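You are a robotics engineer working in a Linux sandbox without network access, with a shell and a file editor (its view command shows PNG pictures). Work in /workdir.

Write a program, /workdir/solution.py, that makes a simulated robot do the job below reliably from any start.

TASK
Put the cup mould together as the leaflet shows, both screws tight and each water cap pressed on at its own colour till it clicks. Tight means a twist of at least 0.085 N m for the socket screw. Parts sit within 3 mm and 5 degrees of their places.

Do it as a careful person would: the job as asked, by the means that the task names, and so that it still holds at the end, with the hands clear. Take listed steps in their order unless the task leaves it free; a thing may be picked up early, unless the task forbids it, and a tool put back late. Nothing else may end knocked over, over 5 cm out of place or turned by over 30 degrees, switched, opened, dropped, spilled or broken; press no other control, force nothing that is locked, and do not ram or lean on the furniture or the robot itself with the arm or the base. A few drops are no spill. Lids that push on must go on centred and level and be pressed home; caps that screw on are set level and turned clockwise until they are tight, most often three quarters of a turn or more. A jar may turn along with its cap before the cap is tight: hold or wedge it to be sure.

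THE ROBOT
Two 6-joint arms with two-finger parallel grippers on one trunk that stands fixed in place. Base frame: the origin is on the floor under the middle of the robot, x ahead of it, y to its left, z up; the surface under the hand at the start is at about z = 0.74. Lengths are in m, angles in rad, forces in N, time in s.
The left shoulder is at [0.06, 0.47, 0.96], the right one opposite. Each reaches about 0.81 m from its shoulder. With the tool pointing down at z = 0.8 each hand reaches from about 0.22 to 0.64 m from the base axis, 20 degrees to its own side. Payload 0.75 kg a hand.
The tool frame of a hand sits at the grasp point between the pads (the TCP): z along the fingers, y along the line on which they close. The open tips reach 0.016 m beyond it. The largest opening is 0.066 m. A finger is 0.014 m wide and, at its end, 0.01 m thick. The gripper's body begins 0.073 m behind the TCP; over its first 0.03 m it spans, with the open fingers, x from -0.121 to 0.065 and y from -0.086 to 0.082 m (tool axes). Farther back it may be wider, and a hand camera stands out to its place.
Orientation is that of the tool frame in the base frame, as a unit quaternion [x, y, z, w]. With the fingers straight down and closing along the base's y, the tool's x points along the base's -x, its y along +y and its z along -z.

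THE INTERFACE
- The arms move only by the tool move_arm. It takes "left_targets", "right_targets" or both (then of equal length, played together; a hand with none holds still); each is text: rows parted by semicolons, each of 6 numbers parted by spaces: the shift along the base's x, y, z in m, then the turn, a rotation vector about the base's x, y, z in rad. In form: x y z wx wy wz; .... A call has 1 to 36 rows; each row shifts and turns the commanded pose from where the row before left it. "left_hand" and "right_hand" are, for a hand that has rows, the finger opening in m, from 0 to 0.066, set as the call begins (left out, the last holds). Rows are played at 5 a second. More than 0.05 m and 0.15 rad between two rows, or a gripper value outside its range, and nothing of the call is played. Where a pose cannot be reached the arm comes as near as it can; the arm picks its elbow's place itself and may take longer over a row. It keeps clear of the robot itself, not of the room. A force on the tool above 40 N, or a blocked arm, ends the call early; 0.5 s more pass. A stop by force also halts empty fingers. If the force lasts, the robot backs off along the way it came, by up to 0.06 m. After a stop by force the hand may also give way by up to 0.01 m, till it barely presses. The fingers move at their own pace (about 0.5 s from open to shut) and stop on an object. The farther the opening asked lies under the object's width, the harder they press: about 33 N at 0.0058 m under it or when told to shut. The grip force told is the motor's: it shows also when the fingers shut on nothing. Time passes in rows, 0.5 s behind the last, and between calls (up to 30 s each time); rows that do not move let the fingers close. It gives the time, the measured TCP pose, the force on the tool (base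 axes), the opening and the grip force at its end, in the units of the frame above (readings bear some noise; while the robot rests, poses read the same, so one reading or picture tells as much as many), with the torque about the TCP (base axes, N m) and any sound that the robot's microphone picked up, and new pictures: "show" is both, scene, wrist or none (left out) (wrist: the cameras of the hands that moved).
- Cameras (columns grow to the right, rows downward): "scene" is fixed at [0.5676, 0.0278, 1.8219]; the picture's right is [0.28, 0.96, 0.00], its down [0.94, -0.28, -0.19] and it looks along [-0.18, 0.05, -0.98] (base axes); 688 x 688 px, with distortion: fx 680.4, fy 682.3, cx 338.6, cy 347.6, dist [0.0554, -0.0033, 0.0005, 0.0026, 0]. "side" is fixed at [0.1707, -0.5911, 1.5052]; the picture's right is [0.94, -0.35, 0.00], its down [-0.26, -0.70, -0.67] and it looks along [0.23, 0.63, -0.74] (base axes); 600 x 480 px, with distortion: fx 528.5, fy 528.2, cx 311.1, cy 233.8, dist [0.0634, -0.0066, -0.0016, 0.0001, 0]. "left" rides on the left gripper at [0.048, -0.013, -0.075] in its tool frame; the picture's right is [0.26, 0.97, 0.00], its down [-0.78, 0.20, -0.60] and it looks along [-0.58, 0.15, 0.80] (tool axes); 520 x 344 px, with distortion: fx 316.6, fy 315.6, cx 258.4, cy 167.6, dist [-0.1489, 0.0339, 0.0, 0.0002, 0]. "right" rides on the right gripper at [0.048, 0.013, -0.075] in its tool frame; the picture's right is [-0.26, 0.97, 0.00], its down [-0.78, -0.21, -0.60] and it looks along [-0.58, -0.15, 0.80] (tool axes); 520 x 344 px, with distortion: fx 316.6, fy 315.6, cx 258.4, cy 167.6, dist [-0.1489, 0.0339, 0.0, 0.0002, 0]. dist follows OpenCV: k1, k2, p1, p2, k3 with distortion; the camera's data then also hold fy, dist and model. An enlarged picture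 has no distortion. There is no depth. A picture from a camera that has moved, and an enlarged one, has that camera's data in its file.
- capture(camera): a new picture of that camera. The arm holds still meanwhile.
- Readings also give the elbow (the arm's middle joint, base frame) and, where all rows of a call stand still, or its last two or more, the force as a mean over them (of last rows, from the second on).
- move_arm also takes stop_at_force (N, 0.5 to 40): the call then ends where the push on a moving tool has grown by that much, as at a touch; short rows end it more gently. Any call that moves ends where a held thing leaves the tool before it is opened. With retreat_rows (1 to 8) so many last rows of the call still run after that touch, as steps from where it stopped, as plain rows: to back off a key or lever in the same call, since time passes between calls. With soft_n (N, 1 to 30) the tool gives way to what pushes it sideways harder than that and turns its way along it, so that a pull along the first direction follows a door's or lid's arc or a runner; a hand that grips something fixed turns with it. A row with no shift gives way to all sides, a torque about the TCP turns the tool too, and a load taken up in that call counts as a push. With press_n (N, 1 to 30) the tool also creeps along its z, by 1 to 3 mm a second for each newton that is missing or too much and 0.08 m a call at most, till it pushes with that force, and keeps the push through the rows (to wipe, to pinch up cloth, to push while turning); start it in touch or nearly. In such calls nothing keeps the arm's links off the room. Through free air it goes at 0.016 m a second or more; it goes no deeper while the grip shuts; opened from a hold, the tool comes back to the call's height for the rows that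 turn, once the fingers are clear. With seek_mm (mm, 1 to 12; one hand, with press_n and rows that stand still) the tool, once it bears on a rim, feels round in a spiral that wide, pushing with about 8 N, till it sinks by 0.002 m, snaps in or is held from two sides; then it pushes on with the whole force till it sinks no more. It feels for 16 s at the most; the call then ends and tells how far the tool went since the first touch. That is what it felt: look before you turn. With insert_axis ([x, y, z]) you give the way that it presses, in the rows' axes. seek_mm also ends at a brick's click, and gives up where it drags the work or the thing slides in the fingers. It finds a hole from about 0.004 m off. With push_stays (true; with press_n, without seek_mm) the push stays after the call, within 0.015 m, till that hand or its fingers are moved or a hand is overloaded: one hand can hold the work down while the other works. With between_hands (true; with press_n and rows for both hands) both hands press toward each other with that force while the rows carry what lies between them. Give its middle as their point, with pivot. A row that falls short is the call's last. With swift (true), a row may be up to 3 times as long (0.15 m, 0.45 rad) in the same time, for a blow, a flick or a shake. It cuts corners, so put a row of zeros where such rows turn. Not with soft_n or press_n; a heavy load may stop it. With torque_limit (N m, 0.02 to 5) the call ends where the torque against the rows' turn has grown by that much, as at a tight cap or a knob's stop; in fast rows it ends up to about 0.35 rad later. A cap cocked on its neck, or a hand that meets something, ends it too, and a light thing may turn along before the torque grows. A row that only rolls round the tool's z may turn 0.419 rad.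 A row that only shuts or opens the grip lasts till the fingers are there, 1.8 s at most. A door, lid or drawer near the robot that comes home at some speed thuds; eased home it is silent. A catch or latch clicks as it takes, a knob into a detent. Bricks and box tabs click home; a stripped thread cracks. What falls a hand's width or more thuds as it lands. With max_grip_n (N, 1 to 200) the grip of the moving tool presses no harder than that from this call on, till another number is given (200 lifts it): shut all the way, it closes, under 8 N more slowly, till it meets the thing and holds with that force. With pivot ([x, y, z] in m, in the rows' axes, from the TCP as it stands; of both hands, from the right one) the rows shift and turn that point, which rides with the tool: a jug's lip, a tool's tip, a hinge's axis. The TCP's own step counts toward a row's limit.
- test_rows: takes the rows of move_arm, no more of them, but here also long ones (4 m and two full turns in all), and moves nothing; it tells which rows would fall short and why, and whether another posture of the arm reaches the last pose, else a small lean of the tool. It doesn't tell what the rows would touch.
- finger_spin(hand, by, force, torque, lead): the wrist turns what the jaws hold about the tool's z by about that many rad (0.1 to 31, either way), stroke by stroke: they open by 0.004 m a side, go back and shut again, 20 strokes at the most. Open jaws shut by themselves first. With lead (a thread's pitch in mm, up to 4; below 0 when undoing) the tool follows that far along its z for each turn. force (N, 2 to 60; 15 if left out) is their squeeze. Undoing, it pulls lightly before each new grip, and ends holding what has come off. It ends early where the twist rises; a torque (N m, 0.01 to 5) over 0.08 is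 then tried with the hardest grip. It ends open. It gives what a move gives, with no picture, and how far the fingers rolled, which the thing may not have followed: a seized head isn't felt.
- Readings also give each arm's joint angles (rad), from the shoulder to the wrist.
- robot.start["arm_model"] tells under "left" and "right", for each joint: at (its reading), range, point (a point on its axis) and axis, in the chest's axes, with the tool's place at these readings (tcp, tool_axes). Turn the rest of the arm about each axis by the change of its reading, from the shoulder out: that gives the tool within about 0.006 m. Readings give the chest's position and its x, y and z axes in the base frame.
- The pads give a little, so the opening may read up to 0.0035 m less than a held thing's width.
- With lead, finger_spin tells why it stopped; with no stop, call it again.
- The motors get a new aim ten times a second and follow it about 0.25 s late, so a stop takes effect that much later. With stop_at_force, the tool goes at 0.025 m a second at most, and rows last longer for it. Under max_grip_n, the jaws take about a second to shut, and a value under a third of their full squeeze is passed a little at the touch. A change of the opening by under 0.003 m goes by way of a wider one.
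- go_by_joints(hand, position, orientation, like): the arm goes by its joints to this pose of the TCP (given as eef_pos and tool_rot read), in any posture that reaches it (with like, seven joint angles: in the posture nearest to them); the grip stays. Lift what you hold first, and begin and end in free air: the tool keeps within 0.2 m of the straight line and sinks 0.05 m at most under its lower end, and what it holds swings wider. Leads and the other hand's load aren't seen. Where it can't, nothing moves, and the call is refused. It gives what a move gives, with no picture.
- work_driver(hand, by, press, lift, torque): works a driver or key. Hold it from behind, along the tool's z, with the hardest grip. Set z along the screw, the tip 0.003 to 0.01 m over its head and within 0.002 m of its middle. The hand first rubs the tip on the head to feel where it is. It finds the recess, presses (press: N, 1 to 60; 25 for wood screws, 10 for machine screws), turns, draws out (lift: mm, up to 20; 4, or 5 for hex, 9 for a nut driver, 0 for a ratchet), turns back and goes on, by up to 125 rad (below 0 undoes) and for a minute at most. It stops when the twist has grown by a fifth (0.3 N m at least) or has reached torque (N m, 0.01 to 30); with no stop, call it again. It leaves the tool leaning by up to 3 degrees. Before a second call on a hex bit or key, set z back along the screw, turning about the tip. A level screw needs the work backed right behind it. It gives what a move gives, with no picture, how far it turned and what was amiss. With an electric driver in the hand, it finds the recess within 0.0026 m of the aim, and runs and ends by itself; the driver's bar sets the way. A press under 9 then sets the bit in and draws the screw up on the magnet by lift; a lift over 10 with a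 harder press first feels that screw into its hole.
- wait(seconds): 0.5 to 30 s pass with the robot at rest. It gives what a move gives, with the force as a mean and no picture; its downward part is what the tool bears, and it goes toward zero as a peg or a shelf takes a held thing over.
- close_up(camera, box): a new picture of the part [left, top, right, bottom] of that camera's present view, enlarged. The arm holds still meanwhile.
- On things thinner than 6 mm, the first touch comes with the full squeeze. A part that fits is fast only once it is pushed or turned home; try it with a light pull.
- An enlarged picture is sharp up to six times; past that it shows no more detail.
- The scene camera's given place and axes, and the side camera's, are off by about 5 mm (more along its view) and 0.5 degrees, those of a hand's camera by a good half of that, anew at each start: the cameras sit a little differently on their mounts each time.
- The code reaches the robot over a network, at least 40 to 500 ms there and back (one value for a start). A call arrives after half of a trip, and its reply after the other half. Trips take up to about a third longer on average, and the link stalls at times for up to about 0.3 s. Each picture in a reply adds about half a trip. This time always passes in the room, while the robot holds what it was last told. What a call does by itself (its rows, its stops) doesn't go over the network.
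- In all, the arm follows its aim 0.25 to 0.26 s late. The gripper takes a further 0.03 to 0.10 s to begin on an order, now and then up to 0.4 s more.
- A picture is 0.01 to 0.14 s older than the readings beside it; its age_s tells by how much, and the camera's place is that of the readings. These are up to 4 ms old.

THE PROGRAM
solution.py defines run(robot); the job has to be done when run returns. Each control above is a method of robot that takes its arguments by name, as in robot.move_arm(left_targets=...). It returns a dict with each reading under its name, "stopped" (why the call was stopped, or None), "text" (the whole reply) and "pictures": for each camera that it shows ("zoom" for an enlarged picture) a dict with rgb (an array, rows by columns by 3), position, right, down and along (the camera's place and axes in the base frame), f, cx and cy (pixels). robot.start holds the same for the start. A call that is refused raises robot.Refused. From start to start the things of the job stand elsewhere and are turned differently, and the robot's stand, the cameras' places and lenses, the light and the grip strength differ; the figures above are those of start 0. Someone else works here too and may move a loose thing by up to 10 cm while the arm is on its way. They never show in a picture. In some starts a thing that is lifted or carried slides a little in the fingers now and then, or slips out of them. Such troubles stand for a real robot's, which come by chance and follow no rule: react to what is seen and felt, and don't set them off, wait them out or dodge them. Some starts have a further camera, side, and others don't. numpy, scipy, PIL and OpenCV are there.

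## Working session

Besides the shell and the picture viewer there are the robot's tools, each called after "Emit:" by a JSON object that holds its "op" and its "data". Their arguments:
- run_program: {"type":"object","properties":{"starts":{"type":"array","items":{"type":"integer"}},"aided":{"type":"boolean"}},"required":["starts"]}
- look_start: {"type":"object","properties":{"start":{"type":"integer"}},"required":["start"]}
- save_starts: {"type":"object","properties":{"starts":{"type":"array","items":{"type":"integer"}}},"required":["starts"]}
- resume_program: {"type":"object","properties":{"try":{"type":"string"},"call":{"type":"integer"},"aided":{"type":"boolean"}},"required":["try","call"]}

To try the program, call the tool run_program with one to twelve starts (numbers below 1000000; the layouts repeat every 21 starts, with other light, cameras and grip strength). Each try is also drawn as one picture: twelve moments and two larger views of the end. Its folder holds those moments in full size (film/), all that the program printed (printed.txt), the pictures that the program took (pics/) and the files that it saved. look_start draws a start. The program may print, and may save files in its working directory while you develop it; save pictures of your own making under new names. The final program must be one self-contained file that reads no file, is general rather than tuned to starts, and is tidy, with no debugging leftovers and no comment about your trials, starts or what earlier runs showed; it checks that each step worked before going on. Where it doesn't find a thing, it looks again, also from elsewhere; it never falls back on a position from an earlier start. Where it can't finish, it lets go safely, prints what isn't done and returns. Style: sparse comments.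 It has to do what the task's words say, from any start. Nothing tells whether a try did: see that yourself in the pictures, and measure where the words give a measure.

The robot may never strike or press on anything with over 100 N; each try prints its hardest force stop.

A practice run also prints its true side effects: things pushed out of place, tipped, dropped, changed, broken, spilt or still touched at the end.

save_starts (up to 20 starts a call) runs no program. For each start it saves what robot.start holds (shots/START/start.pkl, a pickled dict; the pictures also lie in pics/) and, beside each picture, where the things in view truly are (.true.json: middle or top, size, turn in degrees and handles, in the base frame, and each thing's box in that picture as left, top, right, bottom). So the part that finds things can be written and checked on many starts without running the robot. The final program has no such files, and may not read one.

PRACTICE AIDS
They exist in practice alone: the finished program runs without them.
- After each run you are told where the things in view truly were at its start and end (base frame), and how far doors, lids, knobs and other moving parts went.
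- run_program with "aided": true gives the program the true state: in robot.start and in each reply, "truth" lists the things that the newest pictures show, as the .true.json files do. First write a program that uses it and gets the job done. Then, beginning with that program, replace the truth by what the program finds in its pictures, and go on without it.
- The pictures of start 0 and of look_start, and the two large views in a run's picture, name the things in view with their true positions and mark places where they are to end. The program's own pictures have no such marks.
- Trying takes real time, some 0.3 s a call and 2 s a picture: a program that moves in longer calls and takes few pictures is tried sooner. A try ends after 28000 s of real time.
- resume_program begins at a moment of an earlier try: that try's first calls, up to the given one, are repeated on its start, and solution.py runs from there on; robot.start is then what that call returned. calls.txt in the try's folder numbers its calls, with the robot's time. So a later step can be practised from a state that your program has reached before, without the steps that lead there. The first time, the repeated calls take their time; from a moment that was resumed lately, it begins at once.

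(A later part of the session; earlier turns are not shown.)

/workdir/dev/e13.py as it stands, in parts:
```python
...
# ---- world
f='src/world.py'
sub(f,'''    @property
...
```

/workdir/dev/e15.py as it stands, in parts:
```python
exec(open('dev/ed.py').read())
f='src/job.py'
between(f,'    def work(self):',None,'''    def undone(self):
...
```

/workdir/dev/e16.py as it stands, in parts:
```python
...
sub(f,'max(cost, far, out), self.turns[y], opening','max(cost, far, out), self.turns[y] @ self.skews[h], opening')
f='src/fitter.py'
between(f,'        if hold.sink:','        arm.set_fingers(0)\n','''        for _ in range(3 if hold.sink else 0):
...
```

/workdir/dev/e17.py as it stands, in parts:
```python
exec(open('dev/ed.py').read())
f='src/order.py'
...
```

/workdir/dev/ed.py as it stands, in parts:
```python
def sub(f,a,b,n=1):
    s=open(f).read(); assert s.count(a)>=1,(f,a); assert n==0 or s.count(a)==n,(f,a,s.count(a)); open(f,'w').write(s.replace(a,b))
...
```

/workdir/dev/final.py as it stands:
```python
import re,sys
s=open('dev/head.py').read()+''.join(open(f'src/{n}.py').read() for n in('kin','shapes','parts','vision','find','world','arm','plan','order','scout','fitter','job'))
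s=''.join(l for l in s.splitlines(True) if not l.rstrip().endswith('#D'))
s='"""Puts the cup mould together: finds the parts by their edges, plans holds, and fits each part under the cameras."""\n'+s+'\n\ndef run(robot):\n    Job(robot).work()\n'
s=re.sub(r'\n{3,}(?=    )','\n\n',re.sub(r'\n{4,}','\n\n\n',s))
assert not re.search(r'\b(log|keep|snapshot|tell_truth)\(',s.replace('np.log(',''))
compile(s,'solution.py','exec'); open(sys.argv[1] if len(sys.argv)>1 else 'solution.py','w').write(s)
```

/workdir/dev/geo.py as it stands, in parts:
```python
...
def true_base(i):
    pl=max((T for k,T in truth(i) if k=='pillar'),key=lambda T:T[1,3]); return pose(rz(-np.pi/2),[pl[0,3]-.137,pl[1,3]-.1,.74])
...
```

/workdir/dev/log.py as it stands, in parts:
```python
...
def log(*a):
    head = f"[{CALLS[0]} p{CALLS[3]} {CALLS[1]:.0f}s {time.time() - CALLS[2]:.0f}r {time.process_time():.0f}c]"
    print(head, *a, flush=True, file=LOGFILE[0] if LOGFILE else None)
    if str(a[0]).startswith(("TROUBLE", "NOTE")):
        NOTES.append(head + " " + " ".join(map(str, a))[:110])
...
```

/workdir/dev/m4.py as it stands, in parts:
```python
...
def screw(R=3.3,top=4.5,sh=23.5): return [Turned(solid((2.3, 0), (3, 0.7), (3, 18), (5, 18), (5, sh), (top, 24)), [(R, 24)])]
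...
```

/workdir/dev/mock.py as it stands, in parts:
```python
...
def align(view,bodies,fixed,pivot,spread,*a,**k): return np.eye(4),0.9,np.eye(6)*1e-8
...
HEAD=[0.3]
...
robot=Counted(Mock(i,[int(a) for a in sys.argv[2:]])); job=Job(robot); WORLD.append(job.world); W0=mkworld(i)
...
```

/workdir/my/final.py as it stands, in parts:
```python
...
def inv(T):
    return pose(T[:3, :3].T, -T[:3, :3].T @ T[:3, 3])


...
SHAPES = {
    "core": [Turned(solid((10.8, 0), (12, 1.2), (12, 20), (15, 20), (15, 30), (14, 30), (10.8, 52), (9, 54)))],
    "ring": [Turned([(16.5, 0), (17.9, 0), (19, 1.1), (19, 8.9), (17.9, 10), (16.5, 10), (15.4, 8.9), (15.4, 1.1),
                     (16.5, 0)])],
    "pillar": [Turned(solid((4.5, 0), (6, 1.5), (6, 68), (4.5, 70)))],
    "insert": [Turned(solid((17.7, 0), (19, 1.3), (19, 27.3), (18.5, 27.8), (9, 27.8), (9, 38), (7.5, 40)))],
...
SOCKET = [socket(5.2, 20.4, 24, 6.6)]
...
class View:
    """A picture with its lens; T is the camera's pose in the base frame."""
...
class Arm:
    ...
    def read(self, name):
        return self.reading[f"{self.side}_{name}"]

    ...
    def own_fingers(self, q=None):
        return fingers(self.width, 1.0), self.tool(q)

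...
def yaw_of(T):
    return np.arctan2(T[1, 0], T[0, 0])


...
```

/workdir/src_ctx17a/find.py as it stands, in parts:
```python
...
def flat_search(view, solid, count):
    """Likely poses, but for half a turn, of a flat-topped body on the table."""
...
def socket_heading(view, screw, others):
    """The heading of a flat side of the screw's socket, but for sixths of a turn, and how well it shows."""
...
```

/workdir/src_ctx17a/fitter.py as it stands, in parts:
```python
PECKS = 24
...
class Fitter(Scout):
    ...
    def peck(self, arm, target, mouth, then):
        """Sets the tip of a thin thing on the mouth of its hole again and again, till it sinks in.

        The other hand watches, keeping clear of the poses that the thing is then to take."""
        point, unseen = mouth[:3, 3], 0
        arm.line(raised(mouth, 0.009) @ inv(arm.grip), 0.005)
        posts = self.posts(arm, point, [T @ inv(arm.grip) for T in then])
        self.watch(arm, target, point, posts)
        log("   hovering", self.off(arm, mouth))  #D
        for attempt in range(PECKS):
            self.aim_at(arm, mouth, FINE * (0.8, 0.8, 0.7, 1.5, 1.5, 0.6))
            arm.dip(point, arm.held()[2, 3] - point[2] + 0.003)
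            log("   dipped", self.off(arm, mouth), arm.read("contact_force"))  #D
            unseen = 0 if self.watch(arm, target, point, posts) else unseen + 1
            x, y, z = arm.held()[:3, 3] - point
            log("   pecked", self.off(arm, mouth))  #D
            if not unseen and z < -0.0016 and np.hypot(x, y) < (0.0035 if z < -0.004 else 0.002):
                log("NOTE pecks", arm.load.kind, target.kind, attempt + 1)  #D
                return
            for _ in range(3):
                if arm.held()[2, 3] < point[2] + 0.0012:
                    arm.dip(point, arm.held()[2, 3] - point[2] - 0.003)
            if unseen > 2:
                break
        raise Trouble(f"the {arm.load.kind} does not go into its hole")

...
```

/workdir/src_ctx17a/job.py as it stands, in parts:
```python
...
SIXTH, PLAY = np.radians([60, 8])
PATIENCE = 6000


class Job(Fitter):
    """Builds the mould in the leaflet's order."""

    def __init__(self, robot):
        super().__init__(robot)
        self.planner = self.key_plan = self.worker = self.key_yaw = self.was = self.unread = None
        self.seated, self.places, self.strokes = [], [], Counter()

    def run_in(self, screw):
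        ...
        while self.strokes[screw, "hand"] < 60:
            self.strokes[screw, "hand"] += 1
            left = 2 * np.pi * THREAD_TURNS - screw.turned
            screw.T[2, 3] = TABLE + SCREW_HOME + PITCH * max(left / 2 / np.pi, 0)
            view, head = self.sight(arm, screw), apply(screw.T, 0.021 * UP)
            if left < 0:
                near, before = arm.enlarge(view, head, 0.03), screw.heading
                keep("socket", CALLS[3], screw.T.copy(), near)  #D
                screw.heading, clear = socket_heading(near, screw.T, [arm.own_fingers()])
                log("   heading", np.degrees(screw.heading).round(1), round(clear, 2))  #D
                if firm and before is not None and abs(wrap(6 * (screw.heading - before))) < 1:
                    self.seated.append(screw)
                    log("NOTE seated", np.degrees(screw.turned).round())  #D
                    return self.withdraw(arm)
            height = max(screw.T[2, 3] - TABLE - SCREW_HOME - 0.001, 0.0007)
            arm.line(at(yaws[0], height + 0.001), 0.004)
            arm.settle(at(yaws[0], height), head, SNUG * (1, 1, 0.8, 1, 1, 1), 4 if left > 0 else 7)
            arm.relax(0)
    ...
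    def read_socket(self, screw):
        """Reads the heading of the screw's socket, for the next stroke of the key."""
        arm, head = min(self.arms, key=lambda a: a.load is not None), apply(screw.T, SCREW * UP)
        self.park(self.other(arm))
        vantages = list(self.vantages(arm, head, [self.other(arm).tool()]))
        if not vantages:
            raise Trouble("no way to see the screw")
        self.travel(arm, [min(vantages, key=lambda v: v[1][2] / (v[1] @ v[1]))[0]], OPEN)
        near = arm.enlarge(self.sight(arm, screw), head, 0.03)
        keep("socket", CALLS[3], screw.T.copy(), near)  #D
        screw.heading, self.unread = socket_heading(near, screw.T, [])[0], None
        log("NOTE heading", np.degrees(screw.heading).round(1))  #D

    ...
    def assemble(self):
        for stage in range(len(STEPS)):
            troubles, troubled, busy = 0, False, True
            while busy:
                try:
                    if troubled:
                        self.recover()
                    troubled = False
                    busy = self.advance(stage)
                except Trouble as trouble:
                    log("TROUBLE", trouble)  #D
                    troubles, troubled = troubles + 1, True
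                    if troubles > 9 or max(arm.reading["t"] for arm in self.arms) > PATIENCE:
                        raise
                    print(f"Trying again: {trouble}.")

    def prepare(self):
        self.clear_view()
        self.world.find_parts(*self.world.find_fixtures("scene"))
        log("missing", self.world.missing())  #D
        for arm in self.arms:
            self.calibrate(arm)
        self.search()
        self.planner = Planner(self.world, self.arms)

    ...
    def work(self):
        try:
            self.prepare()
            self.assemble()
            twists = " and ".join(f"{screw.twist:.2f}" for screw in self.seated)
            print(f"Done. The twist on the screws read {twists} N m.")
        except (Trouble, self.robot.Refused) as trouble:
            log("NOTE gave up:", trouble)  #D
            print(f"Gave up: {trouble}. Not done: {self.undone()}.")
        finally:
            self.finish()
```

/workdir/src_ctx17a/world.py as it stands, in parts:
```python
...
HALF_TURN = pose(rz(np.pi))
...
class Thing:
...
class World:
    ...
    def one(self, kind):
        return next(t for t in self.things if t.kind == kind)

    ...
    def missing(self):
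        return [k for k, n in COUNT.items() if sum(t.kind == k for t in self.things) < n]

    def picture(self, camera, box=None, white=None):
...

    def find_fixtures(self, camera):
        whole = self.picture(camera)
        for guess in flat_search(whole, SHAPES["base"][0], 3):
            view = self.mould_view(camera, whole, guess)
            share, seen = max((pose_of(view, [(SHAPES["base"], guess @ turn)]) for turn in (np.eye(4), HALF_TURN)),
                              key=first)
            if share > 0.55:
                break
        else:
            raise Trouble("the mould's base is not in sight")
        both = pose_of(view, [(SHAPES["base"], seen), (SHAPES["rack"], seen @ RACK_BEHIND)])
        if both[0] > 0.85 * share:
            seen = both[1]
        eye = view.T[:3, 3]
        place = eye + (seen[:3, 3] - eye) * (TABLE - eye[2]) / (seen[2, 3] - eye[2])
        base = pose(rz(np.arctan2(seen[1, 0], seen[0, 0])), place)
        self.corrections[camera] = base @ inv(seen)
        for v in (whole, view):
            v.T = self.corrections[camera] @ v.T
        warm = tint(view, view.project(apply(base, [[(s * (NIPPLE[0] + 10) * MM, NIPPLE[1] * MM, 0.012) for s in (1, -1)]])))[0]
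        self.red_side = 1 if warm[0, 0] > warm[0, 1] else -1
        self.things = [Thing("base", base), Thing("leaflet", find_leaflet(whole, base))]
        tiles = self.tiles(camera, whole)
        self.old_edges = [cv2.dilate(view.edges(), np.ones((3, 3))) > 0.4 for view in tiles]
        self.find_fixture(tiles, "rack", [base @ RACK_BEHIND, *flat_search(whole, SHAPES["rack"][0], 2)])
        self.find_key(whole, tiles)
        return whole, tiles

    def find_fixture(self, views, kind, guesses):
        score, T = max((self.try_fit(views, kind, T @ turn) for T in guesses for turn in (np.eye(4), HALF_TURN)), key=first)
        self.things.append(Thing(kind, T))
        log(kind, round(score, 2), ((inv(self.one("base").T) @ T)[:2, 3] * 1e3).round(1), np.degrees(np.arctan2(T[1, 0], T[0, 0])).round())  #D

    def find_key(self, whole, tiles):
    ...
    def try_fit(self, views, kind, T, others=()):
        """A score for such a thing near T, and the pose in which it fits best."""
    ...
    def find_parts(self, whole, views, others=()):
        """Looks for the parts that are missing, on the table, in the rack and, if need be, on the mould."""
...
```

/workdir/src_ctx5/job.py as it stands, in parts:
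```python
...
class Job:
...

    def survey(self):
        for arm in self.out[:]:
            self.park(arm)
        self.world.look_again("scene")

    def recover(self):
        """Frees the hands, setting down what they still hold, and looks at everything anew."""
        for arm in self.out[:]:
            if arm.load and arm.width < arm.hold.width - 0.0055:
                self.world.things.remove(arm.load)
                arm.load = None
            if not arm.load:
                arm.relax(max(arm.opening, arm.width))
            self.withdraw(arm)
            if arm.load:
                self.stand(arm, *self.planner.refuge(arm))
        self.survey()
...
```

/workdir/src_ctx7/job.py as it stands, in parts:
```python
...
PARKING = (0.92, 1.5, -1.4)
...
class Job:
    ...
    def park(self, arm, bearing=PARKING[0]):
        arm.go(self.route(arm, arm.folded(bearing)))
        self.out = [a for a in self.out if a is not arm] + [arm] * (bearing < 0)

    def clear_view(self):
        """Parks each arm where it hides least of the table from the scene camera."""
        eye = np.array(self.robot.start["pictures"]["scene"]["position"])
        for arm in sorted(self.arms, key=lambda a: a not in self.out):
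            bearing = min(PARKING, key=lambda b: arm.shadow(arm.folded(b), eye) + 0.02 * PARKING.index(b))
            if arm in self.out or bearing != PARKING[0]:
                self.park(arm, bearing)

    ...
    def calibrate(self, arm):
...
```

```bash
cd /workdir; export OMP_NUM_THREADS=1 OPENBLAS_NUM_THREADS=1; cp -r src src_ctx18a; cat > dev/e18.py <<'EOF'
exec(open('dev/ed.py').read())
sub('src/fitter.py','for attempt in range(PECKS):','for _ in range(PECKS):')
sub('src/fitter.py','target.kind, attempt + 1)  #D','target.kind)  #D')
sub('src/job.py','''screw.heading, clear = socket_heading(near, screw.T, [arm.own_fingers()])
                log("   heading", np.degrees(screw.heading).round(1), round(clear, 2))  #D''','''screw.heading = socket_heading(near, screw.T, [arm.own_fingers()])[0]
                log("   heading", np.degrees(screw.heading).round(1))  #D''')
sub('src/world.py','''        score, T = max((self.try_fit(views, kind, T @ turn) for T in guesses for turn in (np.eye(4), HALF_TURN)), key=first)
        self.things.append(Thing(kind, T))
        log(kind, round(score, 2), ((inv(self.one("base").T) @ T)[:2, 3] * 1e3).round(1), np.degrees(np.arctan2(T[1, 0], T[0, 0])).round())  #D
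''','''        fits = [self.try_fit(views, kind, T @ turn) for T in guesses for turn in (np.eye(4), HALF_TURN)]
        self.things.append(Thing(kind, max(fits, key=first)[1]))
''')
sub('src/world.py','''    def find_fixtures(self, camera):
        whole = self.picture(camera)
        for guess in flat_search(whole, SHAPES["base"][0], 3):
''','''    def base_guesses(self, whole):
        yield from flat_search(whole, SHAPES["base"][0], 3)
        if "side" in self.robot.start["pictures"]:
            yield from flat_search(self.picture("side"), SHAPES["base"][0], 3)

    def find_fixtures(self, camera):
        whole = self.picture(camera)
        for guess in self.base_guesses(whole):
''')
sub('src/job.py','''    def prepare(self):
        self.clear_view()
        self.world.find_parts(*self.world.find_fixtures("scene"))
        log("missing", self.world.missing())  #D
        for arm in self.arms:
            self.calibrate(arm)
''','''    def survey(self):
        """Finds the mould from the scene camera, if need be with the arms parked elsewhere."""
        self.clear_view()
        for bearing in PARKING[1:]:
            with suppress(Trouble):
                return self.world.find_fixtures("scene")
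            for arm in self.arms:
                self.park(arm, bearing)
        return self.world.find_fixtures("scene")

    def prepare(self):
        self.world.find_parts(*twice(self.survey))
        log("missing", self.world.missing())  #D
        for arm in self.arms:
            twice(self.calibrate, arm)
''')
sub('src/job.py','''PATIENCE = 6000

''','''PATIENCE = 6000


def twice(action, *arguments):
    """Gives the action a second try if the first does not work."""
    with suppress(Trouble):
        return action(*arguments)
    return action(*arguments)

''')
sub('src/job.py','except Trouble as trouble:\n                    log("TROUBLE"','except (Trouble, ValueError) as trouble:\n                    log("TROUBLE"')
sub('src/job.py','except (Trouble, self.robot.Refused) as trouble:','except (Trouble, ValueError, self.robot.Refused) as trouble:')
EOF
python3 dev/e18.py; grep -n "def socket_heading" -A22 src/find.py; grep -n "def flat_search" -A30 src/find.py; grep -n "def plan_view" -A12 src/*.py; cat dev/mock.py | head -60
```

```text
178:def socket_heading(view, screw, others):
179-    """The heading of a flat side of the screw's socket, but for sixths of a turn, and how well it shows."""
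180-    D = pinpoint(view, [(SHAPES["screw"], screw)], others, screw[:3, 3], np.diag([0.0007] * 3 + [1e-6] * 3) ** 2)[0]
181-    poses = [pose(rz(yaw), apply(D, screw[:3, 3])) for yaw in np.radians(np.arange(0, 60, 3))]
182-    outlines, shifts = [outline(view, SOCKET, T, others, 1.5) for T in poses], grid((X, 2e-4, 1e-4), (Y, 2e-4, 1e-4))
183-    if min(map(len, outlines)) < 20:
184-        raise Trouble("the screw's socket is hidden")
185-    T = poses[np.argmax([shift_scores(view, E, T, shifts, 1).max() for E, T in zip(outlines, poses)])]
186-    D, share, _ = align(view, [(SOCKET, T)], others, T[:3, 3], [3e-4] * 3 + [1e-6, 1e-6, 0.1], (4, 3, 2, 2), spacing=1.5)
187-    return yaw_of(D @ T), share
188-
189-
190-def distances(view, bodies):
191-    """How many pixels each pixel lies from the bodies."""
192-    free = np.ones((view.h, view.w), np.uint8)
193-    for solids, T in bodies:
194-        for s in solids:
195-            P = apply(inv(view.T) @ T, s.skin)
196-            uv = view.pixels(P[(P[:, 2] > 0.01) & (np.hypot(P[:, 0], P[:, 1]) < 1.4 * P[:, 2])])
197-            if len(uv) > 2:
198-                cv2.fillConvexPoly(free, cv2.convexHull(uv.round().astype(np.int32)), 0)
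199-    return cv2.distanceTransform(free, cv2.DIST_L2, 3)
200-
33:def flat_search(view, solid, count):
34-    """Likely poses, but for half a turn, of a flat-topped body on the table."""
35-    uv, x, y = plan_view(view, solid.hi[2], 0.002)
36-    E = np.vstack(solid.curves(UP, 0.006))
37-    E = E[E[:, 2] > solid.hi[2] - 1e-6]
38-    maps = ridge_maps(view.sample(uv), 2) * view.within(uv)
39-    return best_places(maps, x, y, E[:, :3], lambda a: direction_bins(E[:, 3:] @ rz(a + np.pi / 2).T), count)
40-
41-
42-def table_colour(view, hiding=()):
43-    points = grid((X, 0.2, 0.01), (Y, 0.6, 0.01)) + (0.47, 0, TABLE)
44-    uv = view.project(points)
45-    seen = view.within(uv) & ~hidden(points, view.T[:3, 3], hiding)
46-    return np.median(view.sample(uv[None], view.rgb)[0, seen] if seen.any() else view.rgb.reshape(-1, 3), 0) + 1.0
47-
48-
49-def tint(view, uv):
50-    """How much warmer (red over blue) and redder (red over green) than the table the picture is there."""
51-    r, g, b = np.moveaxis((view.sample(uv, view.rgb) + 1.0) / view.white, -1, 0)
52-    return (r - b) / (r + b), (r - g) / (r + g)
53-
54-
55-def find_handle(view):
56-    handle = SHAPES["key"][0]
57-    uv, x, y = plan_view(view, handle.hi[2] - 0.004, 0.002)
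58-    warm, red = tint(view, uv)
59-    orange = (warm > 0.3) & (warm > 1.3 * red) & (red > 0.1) & view.within(uv)
60-    inside = grid((X, 0.037, 0.004), (Y, 0.005, 0.005))
61-    around = np.vstack([grid((X, 0.037, 0.004)) + s * 0.018 * Y for s in (1, -1)])
62-    maps = np.array([orange, -0.5 * orange], np.float32)
63-    return best_places(maps, x, y, np.vstack([inside, around]), lambda a: [0] * len(inside) + [1] * len(around), 1)[0]
src/find.py:7:def plan_view(view, height, step):
src/find.py-8-    """Where a grid of points at this height over the table lies in the picture, and the grid's x and y."""
src/find.py-9-    x, y = (np.arange(a, b, step) for a, b in AREA.T)
src/find.py-10-    return view.project(np.stack([*np.meshgrid(x, y), np.full((len(y), len(x)), TABLE + height)], -1)), x, y
src/find.py-11-
src/find.py-12-
src/find.py-13-def best_places(maps, x, y, points, channels, count):
src/find.py-14-    """Slides and turns a flat pattern over the maps; channels(yaw) tells which map each of its points reads."""
src/find.py-15-    step = x[1] - x[0]
src/find.py-16-    pad = int(np.abs(points[:, :2]).max() * 1.5 / step)
src/find.py-17-    maps = np.pad(maps, ((0, 0), (pad, pad), (pad, pad)))
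src/find.py-18-    best, yaw = np.zeros((2, len(y), len(x)), np.float32)
src/find.py-19-    for a in np.radians(np.arange(-90, 90, 3)):
# dry run of the job's logic: ideal arms, no real vision
import sys
exec(open('dev/p1.py').read().split("if __name__")[0]); exec(''.join(open(f'src/{n}.py').read() for n in('scout','fitter','job')))
GIVE=GIVE*0; BAND=BAND*1e-3
def align(view,bodies,fixed,pivot,spread,*a,**k): return np.eye(4),0.9,np.eye(6)*1e-8
def match(*a): return 0.8,1.0,(0,0)
def pinpoint(view,bodies,others,pivot,doubt): return np.eye(4),0.9,doubt
HEAD=[0.3]
def socket_heading(*a):
    if 'read_socket' in [f.name for f in traceback.extract_stack()]: HEAD[0]-=0.3
    return HEAD[0]%(np.pi/3),0.5
def slide(view,solids,T,*a): return T
def track(looks,solids,T): return T,0.6
def table_colour(*a): return np.ones(3)
World.best_posture=lambda s,t,looks:(0.6,t.T)
World.picture=lambda *a,**k:None
World.tiles=lambda *a:None
World.find_key=lambda *a:None
World.look_again=lambda s,*a:s.find_parts() or []
World.look_with_hand=lambda s,*a:s.missing() and s.find_parts()
Arm.locate=lambda *a,**k:0.9
Arm.calibrate_mount=lambda *a:None
Arm.learn_friction=lambda *a:None
orub=Arm.rub
def rub(s,point,push,radius,shift=np.zeros(3)):
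    orub(s,point,push,radius,shift)
    if s.load and radius>=0.001 and push<9: s.line(raised(s.tool(),-0.006))
Arm.rub=rub
otake=Job.take
def take(s,thing,plan): s.robot.robot.w=plan.hold.width; otake(s,thing,plan)
Job.take=take
class Ears(Arm):
    pass
orub2=Arm.rub
def rub2(s,point,push,*a):
    orub2(s,point,push,*a); s.clicks+=push==10
Arm.rub=rub2
def dump(): pass
class Mock:
    Refused=RuntimeError
    def __init__(s,i,fails=()):
        s.start=pickle.load(open(f'shots/{i}/start.pkl','rb')); s.r=dict(s.start); s.r['text']=''; s.n=0; s.fails=fails; s.w=0.01
        s.aim={a:fk(a,np.delete(s.r[a+'_joint angles'],2)*JOINT_SIGN[a]) for a in('left','right')}
    def move_arm(s,**k):
        s.r=dict(s.r); s.n+=1; s.r['stopped']=None; s.r['pictures']={}
        for a in s.aim:
            if a+'_targets' in k:
                rows=k[a+'_targets'].split(';'); assert len(rows)<=36
                for row in rows:
                    x=np.array(row.split(),float); assert np.linalg.norm(x[:3])<=.05 and np.linalg.norm(x[3:])<=.15
                    s.aim[a]=motion(x,s.aim[a][:3,3])@s.aim[a]
                s.r['t']+=len(rows)*.2+.5
                s.r[a+'_joint angles']=np.insert(ik(a,s.aim[a])*JOINT_SIGN[a],2,0)
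                if a+'_hand' in k:
                    o=k[a+'_hand']; s.r[a+'_gripper_width']=o if o else (0.009 if 'run_in' in [f.name for f in traceback.extract_stack()] else s.w-.001)
                st=[f.name for f in traceback.extract_stack()]; s.tq=getattr(s,'tq',0)+0.03 if 'tighten' in st and not {'peck','travel','take'}&set(st) else 0; s.r[a+'_wrist_torque']=[0,0,s.tq]
                if s.n in s.fails: s.r['stopped']='mock'; s.r[a+'_gripper_width']=0 if s.n%2 else s.r[a+'_gripper_width']
        return s.r
    def capture(s,camera): return {'pictures':{camera:s.start['pictures'][camera]}}
    def close_up(s,camera,box): return {'pictures':{'zoom':s.start['pictures'][camera]}}
```

```bash
cd /workdir; export OMP_NUM_THREADS=1 OPENBLAS_NUM_THREADS=1; cat > dev/e18b.py <<'EOF'
exec(open('dev/ed.py').read())
sub('src/find.py','but for sixths of a turn, and how well it shows."""','but for sixths of a turn."""')
sub('src/find.py','''    D, share, _ = align(view, [(SOCKET, T)], others, T[:3, 3], [3e-4] * 3 + [1e-6, 1e-6, 0.1], (4, 3, 2, 2), spacing=1.5)
    return yaw_of(D @ T), share''','''    D = align(view, [(SOCKET, T)], others, T[:3, 3], [3e-4] * 3 + [1e-6, 1e-6, 0.1], (4, 3, 2, 2), spacing=1.5)[0]
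    return yaw_of(D @ T)''')
sub('src/job.py','[arm.own_fingers()])[0]','[arm.own_fingers()])')
sub('src/job.py','socket_heading(near, screw.T, [])[0], None','socket_heading(near, screw.T, []), None')
sub('dev/mock.py','return HEAD[0]%(np.pi/3),0.5','return HEAD[0]%(np.pi/3)')
EOF
python3 dev/e18b.py; grep -n "socket_heading" src/*.py; sed -n 60,100p dev/mock.py; cat > dev/r2.py <<'EOF'
exec(open('dev/geo.py').read())
for i in range(8):
    d=pickle.load(open(f'shots/{i}/start.pkl','rb'))
    if 'side' in d['pictures']:
        g=flat_search(View(d['pictures']['side']),SHAPES['base'][0],3)
        print(i,[((inv(true_base(i))@T)[:2,3]*1e3).round() for T in g])
EOF
timeout 100 python3 dev/r2.py
```

```text
src/find.py:178:def socket_heading(view, screw, others):
src/job.py:46:                screw.heading = socket_heading(near, screw.T, [arm.own_fingers()])
src/job.py:142:        screw.heading, self.unread = socket_heading(near, screw.T, []), None
    def close_up(s,camera,box): return {'pictures':{'zoom':s.start['pictures'][camera]}}
i=int(sys.argv[1]); LOGFILE.append(open('my/mock.txt','w'))
robot=Counted(Mock(i,[int(a) for a in sys.argv[2:]])); job=Job(robot); WORLD.append(job.world); W0=mkworld(i)
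def ff(s,camera): s.things=[Thing(t.kind,t.T) for t in W0.things]; s.red_side=1; return None,None
World.find_fixtures=ff
count=[0]
def fp(s,*a,**k):
    count[0]+=1
    if count[0]%6==0:
        for kind in s.missing():
            s.things.append(Thing(kind,next(t.T for t in W0.things if t.kind==kind and all(np.abs(u.T-t.T).max()>1e-3 for u in s.things if u.kind==kind))))
World.find_parts=fp
job.work(); print('\n'.join(NOTES)); print(CALLS)
0 [array([-12.,  -4.]), array([-390.,   22.]), array([-282.,  162.])]
1 [array([-2., -2.]), array([-292.,  -12.]), array([-266., -128.])]
2 [array([-4., -2.]), array([38., -2.]), array([-46.,  -4.])]
3 [array([-8., -4.]), array([-374., -136.]), array([50., -4.])]
4 [array([4., 2.]), array([-318.,   10.]), array([46.,  2.])]
5 [array([-0., -6.]), array([200., 230.]), array([154., 228.])]
6 [array([-8.,  6.]), array([-268.,  130.]), array([54.,  4.])]
7 [array([-2.,  2.]), array([-310.,   38.]), array([-314.,  174.])]
```

```bash
cd /workdir; export OMP_NUM_THREADS=1 OPENBLAS_NUM_THREADS=1; timeout 200 python3 dev/mock.py 9 | tail -4; python3 dev/final.py; python3 dev/unused.py solution.py; tail -30 solution.py; head -20 solution.py; rm -rf src_ctx18a; cp -r src src_ctx18a; cp solution.py my/final_035.py
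```

```text
[709 p191 1371s 49r 49c] NOTE pecks key screw
[720 p191 1394s 49r 49c] NOTE twist 0.3 48.0
[748 p200 1449s 51r 51c] NOTE pecks key holder
[874, 1681.5000000000025, 1797920992.567883, 235]
unused top ['run', '_']
attrs never read []
undefined []
longest 144 2908
        self.let_go(arm, NO_STANCE._replace(back=LOOK_BACK), arm.held())

    def finish(self):
        """Leaves both hands empty and clear of the work."""
        for attempt in range(5):
            with suppress(Trouble, self.robot.Refused):
                for arm in self.arms:
                    if arm.load and attempt > 1:
                        self.put_down(arm)
                self.free_hands()
                if any(arm.load for arm in self.arms):
                    self.return_key()
                for arm in self.out[:]:
                    self.park(arm)
                return

    def work(self):
        try:
            self.prepare()
            self.assemble()
            twists = " and ".join(f"{screw.twist:.2f}" for screw in self.seated)
            print(f"Done. The twist on the screws read {twists} N m.")
        except (Trouble, ValueError, self.robot.Refused) as trouble:
            print(f"Gave up: {trouble}. Not done: {self.undone()}.")
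        finally:
            self.finish()


def run(robot):
    Job(robot).work()
"""Puts the cup mould together: finds the parts by their edges, plans holds, and fits each part under the cameras."""
import re
from collections import Counter, namedtuple
from contextlib import suppress
from functools import lru_cache
from itertools import combinations, product

import cv2
import numpy as np
from scipy.linalg import null_space
from scipy.ndimage import map_coordinates
from scipy.optimize import linprog
from scipy.spatial import ConvexHull, cKDTree
from scipy.spatial.transform import Rotation

UP = np.array([0.0, 0.0, 1.0])
SHOULDER = {"left": np.array([0.06, 0.47, 0.96]), "right": np.array([0.06, -0.47, 0.96])}
JOINT_SIGN = {"left": np.array([-1, 1, 1, -1, 1, -1]), "right": np.ones(6)}
ELBOW = np.array([0.05955, 0.0, 0.3])
FOREARM, HAND = 0.3, 0.1997
```

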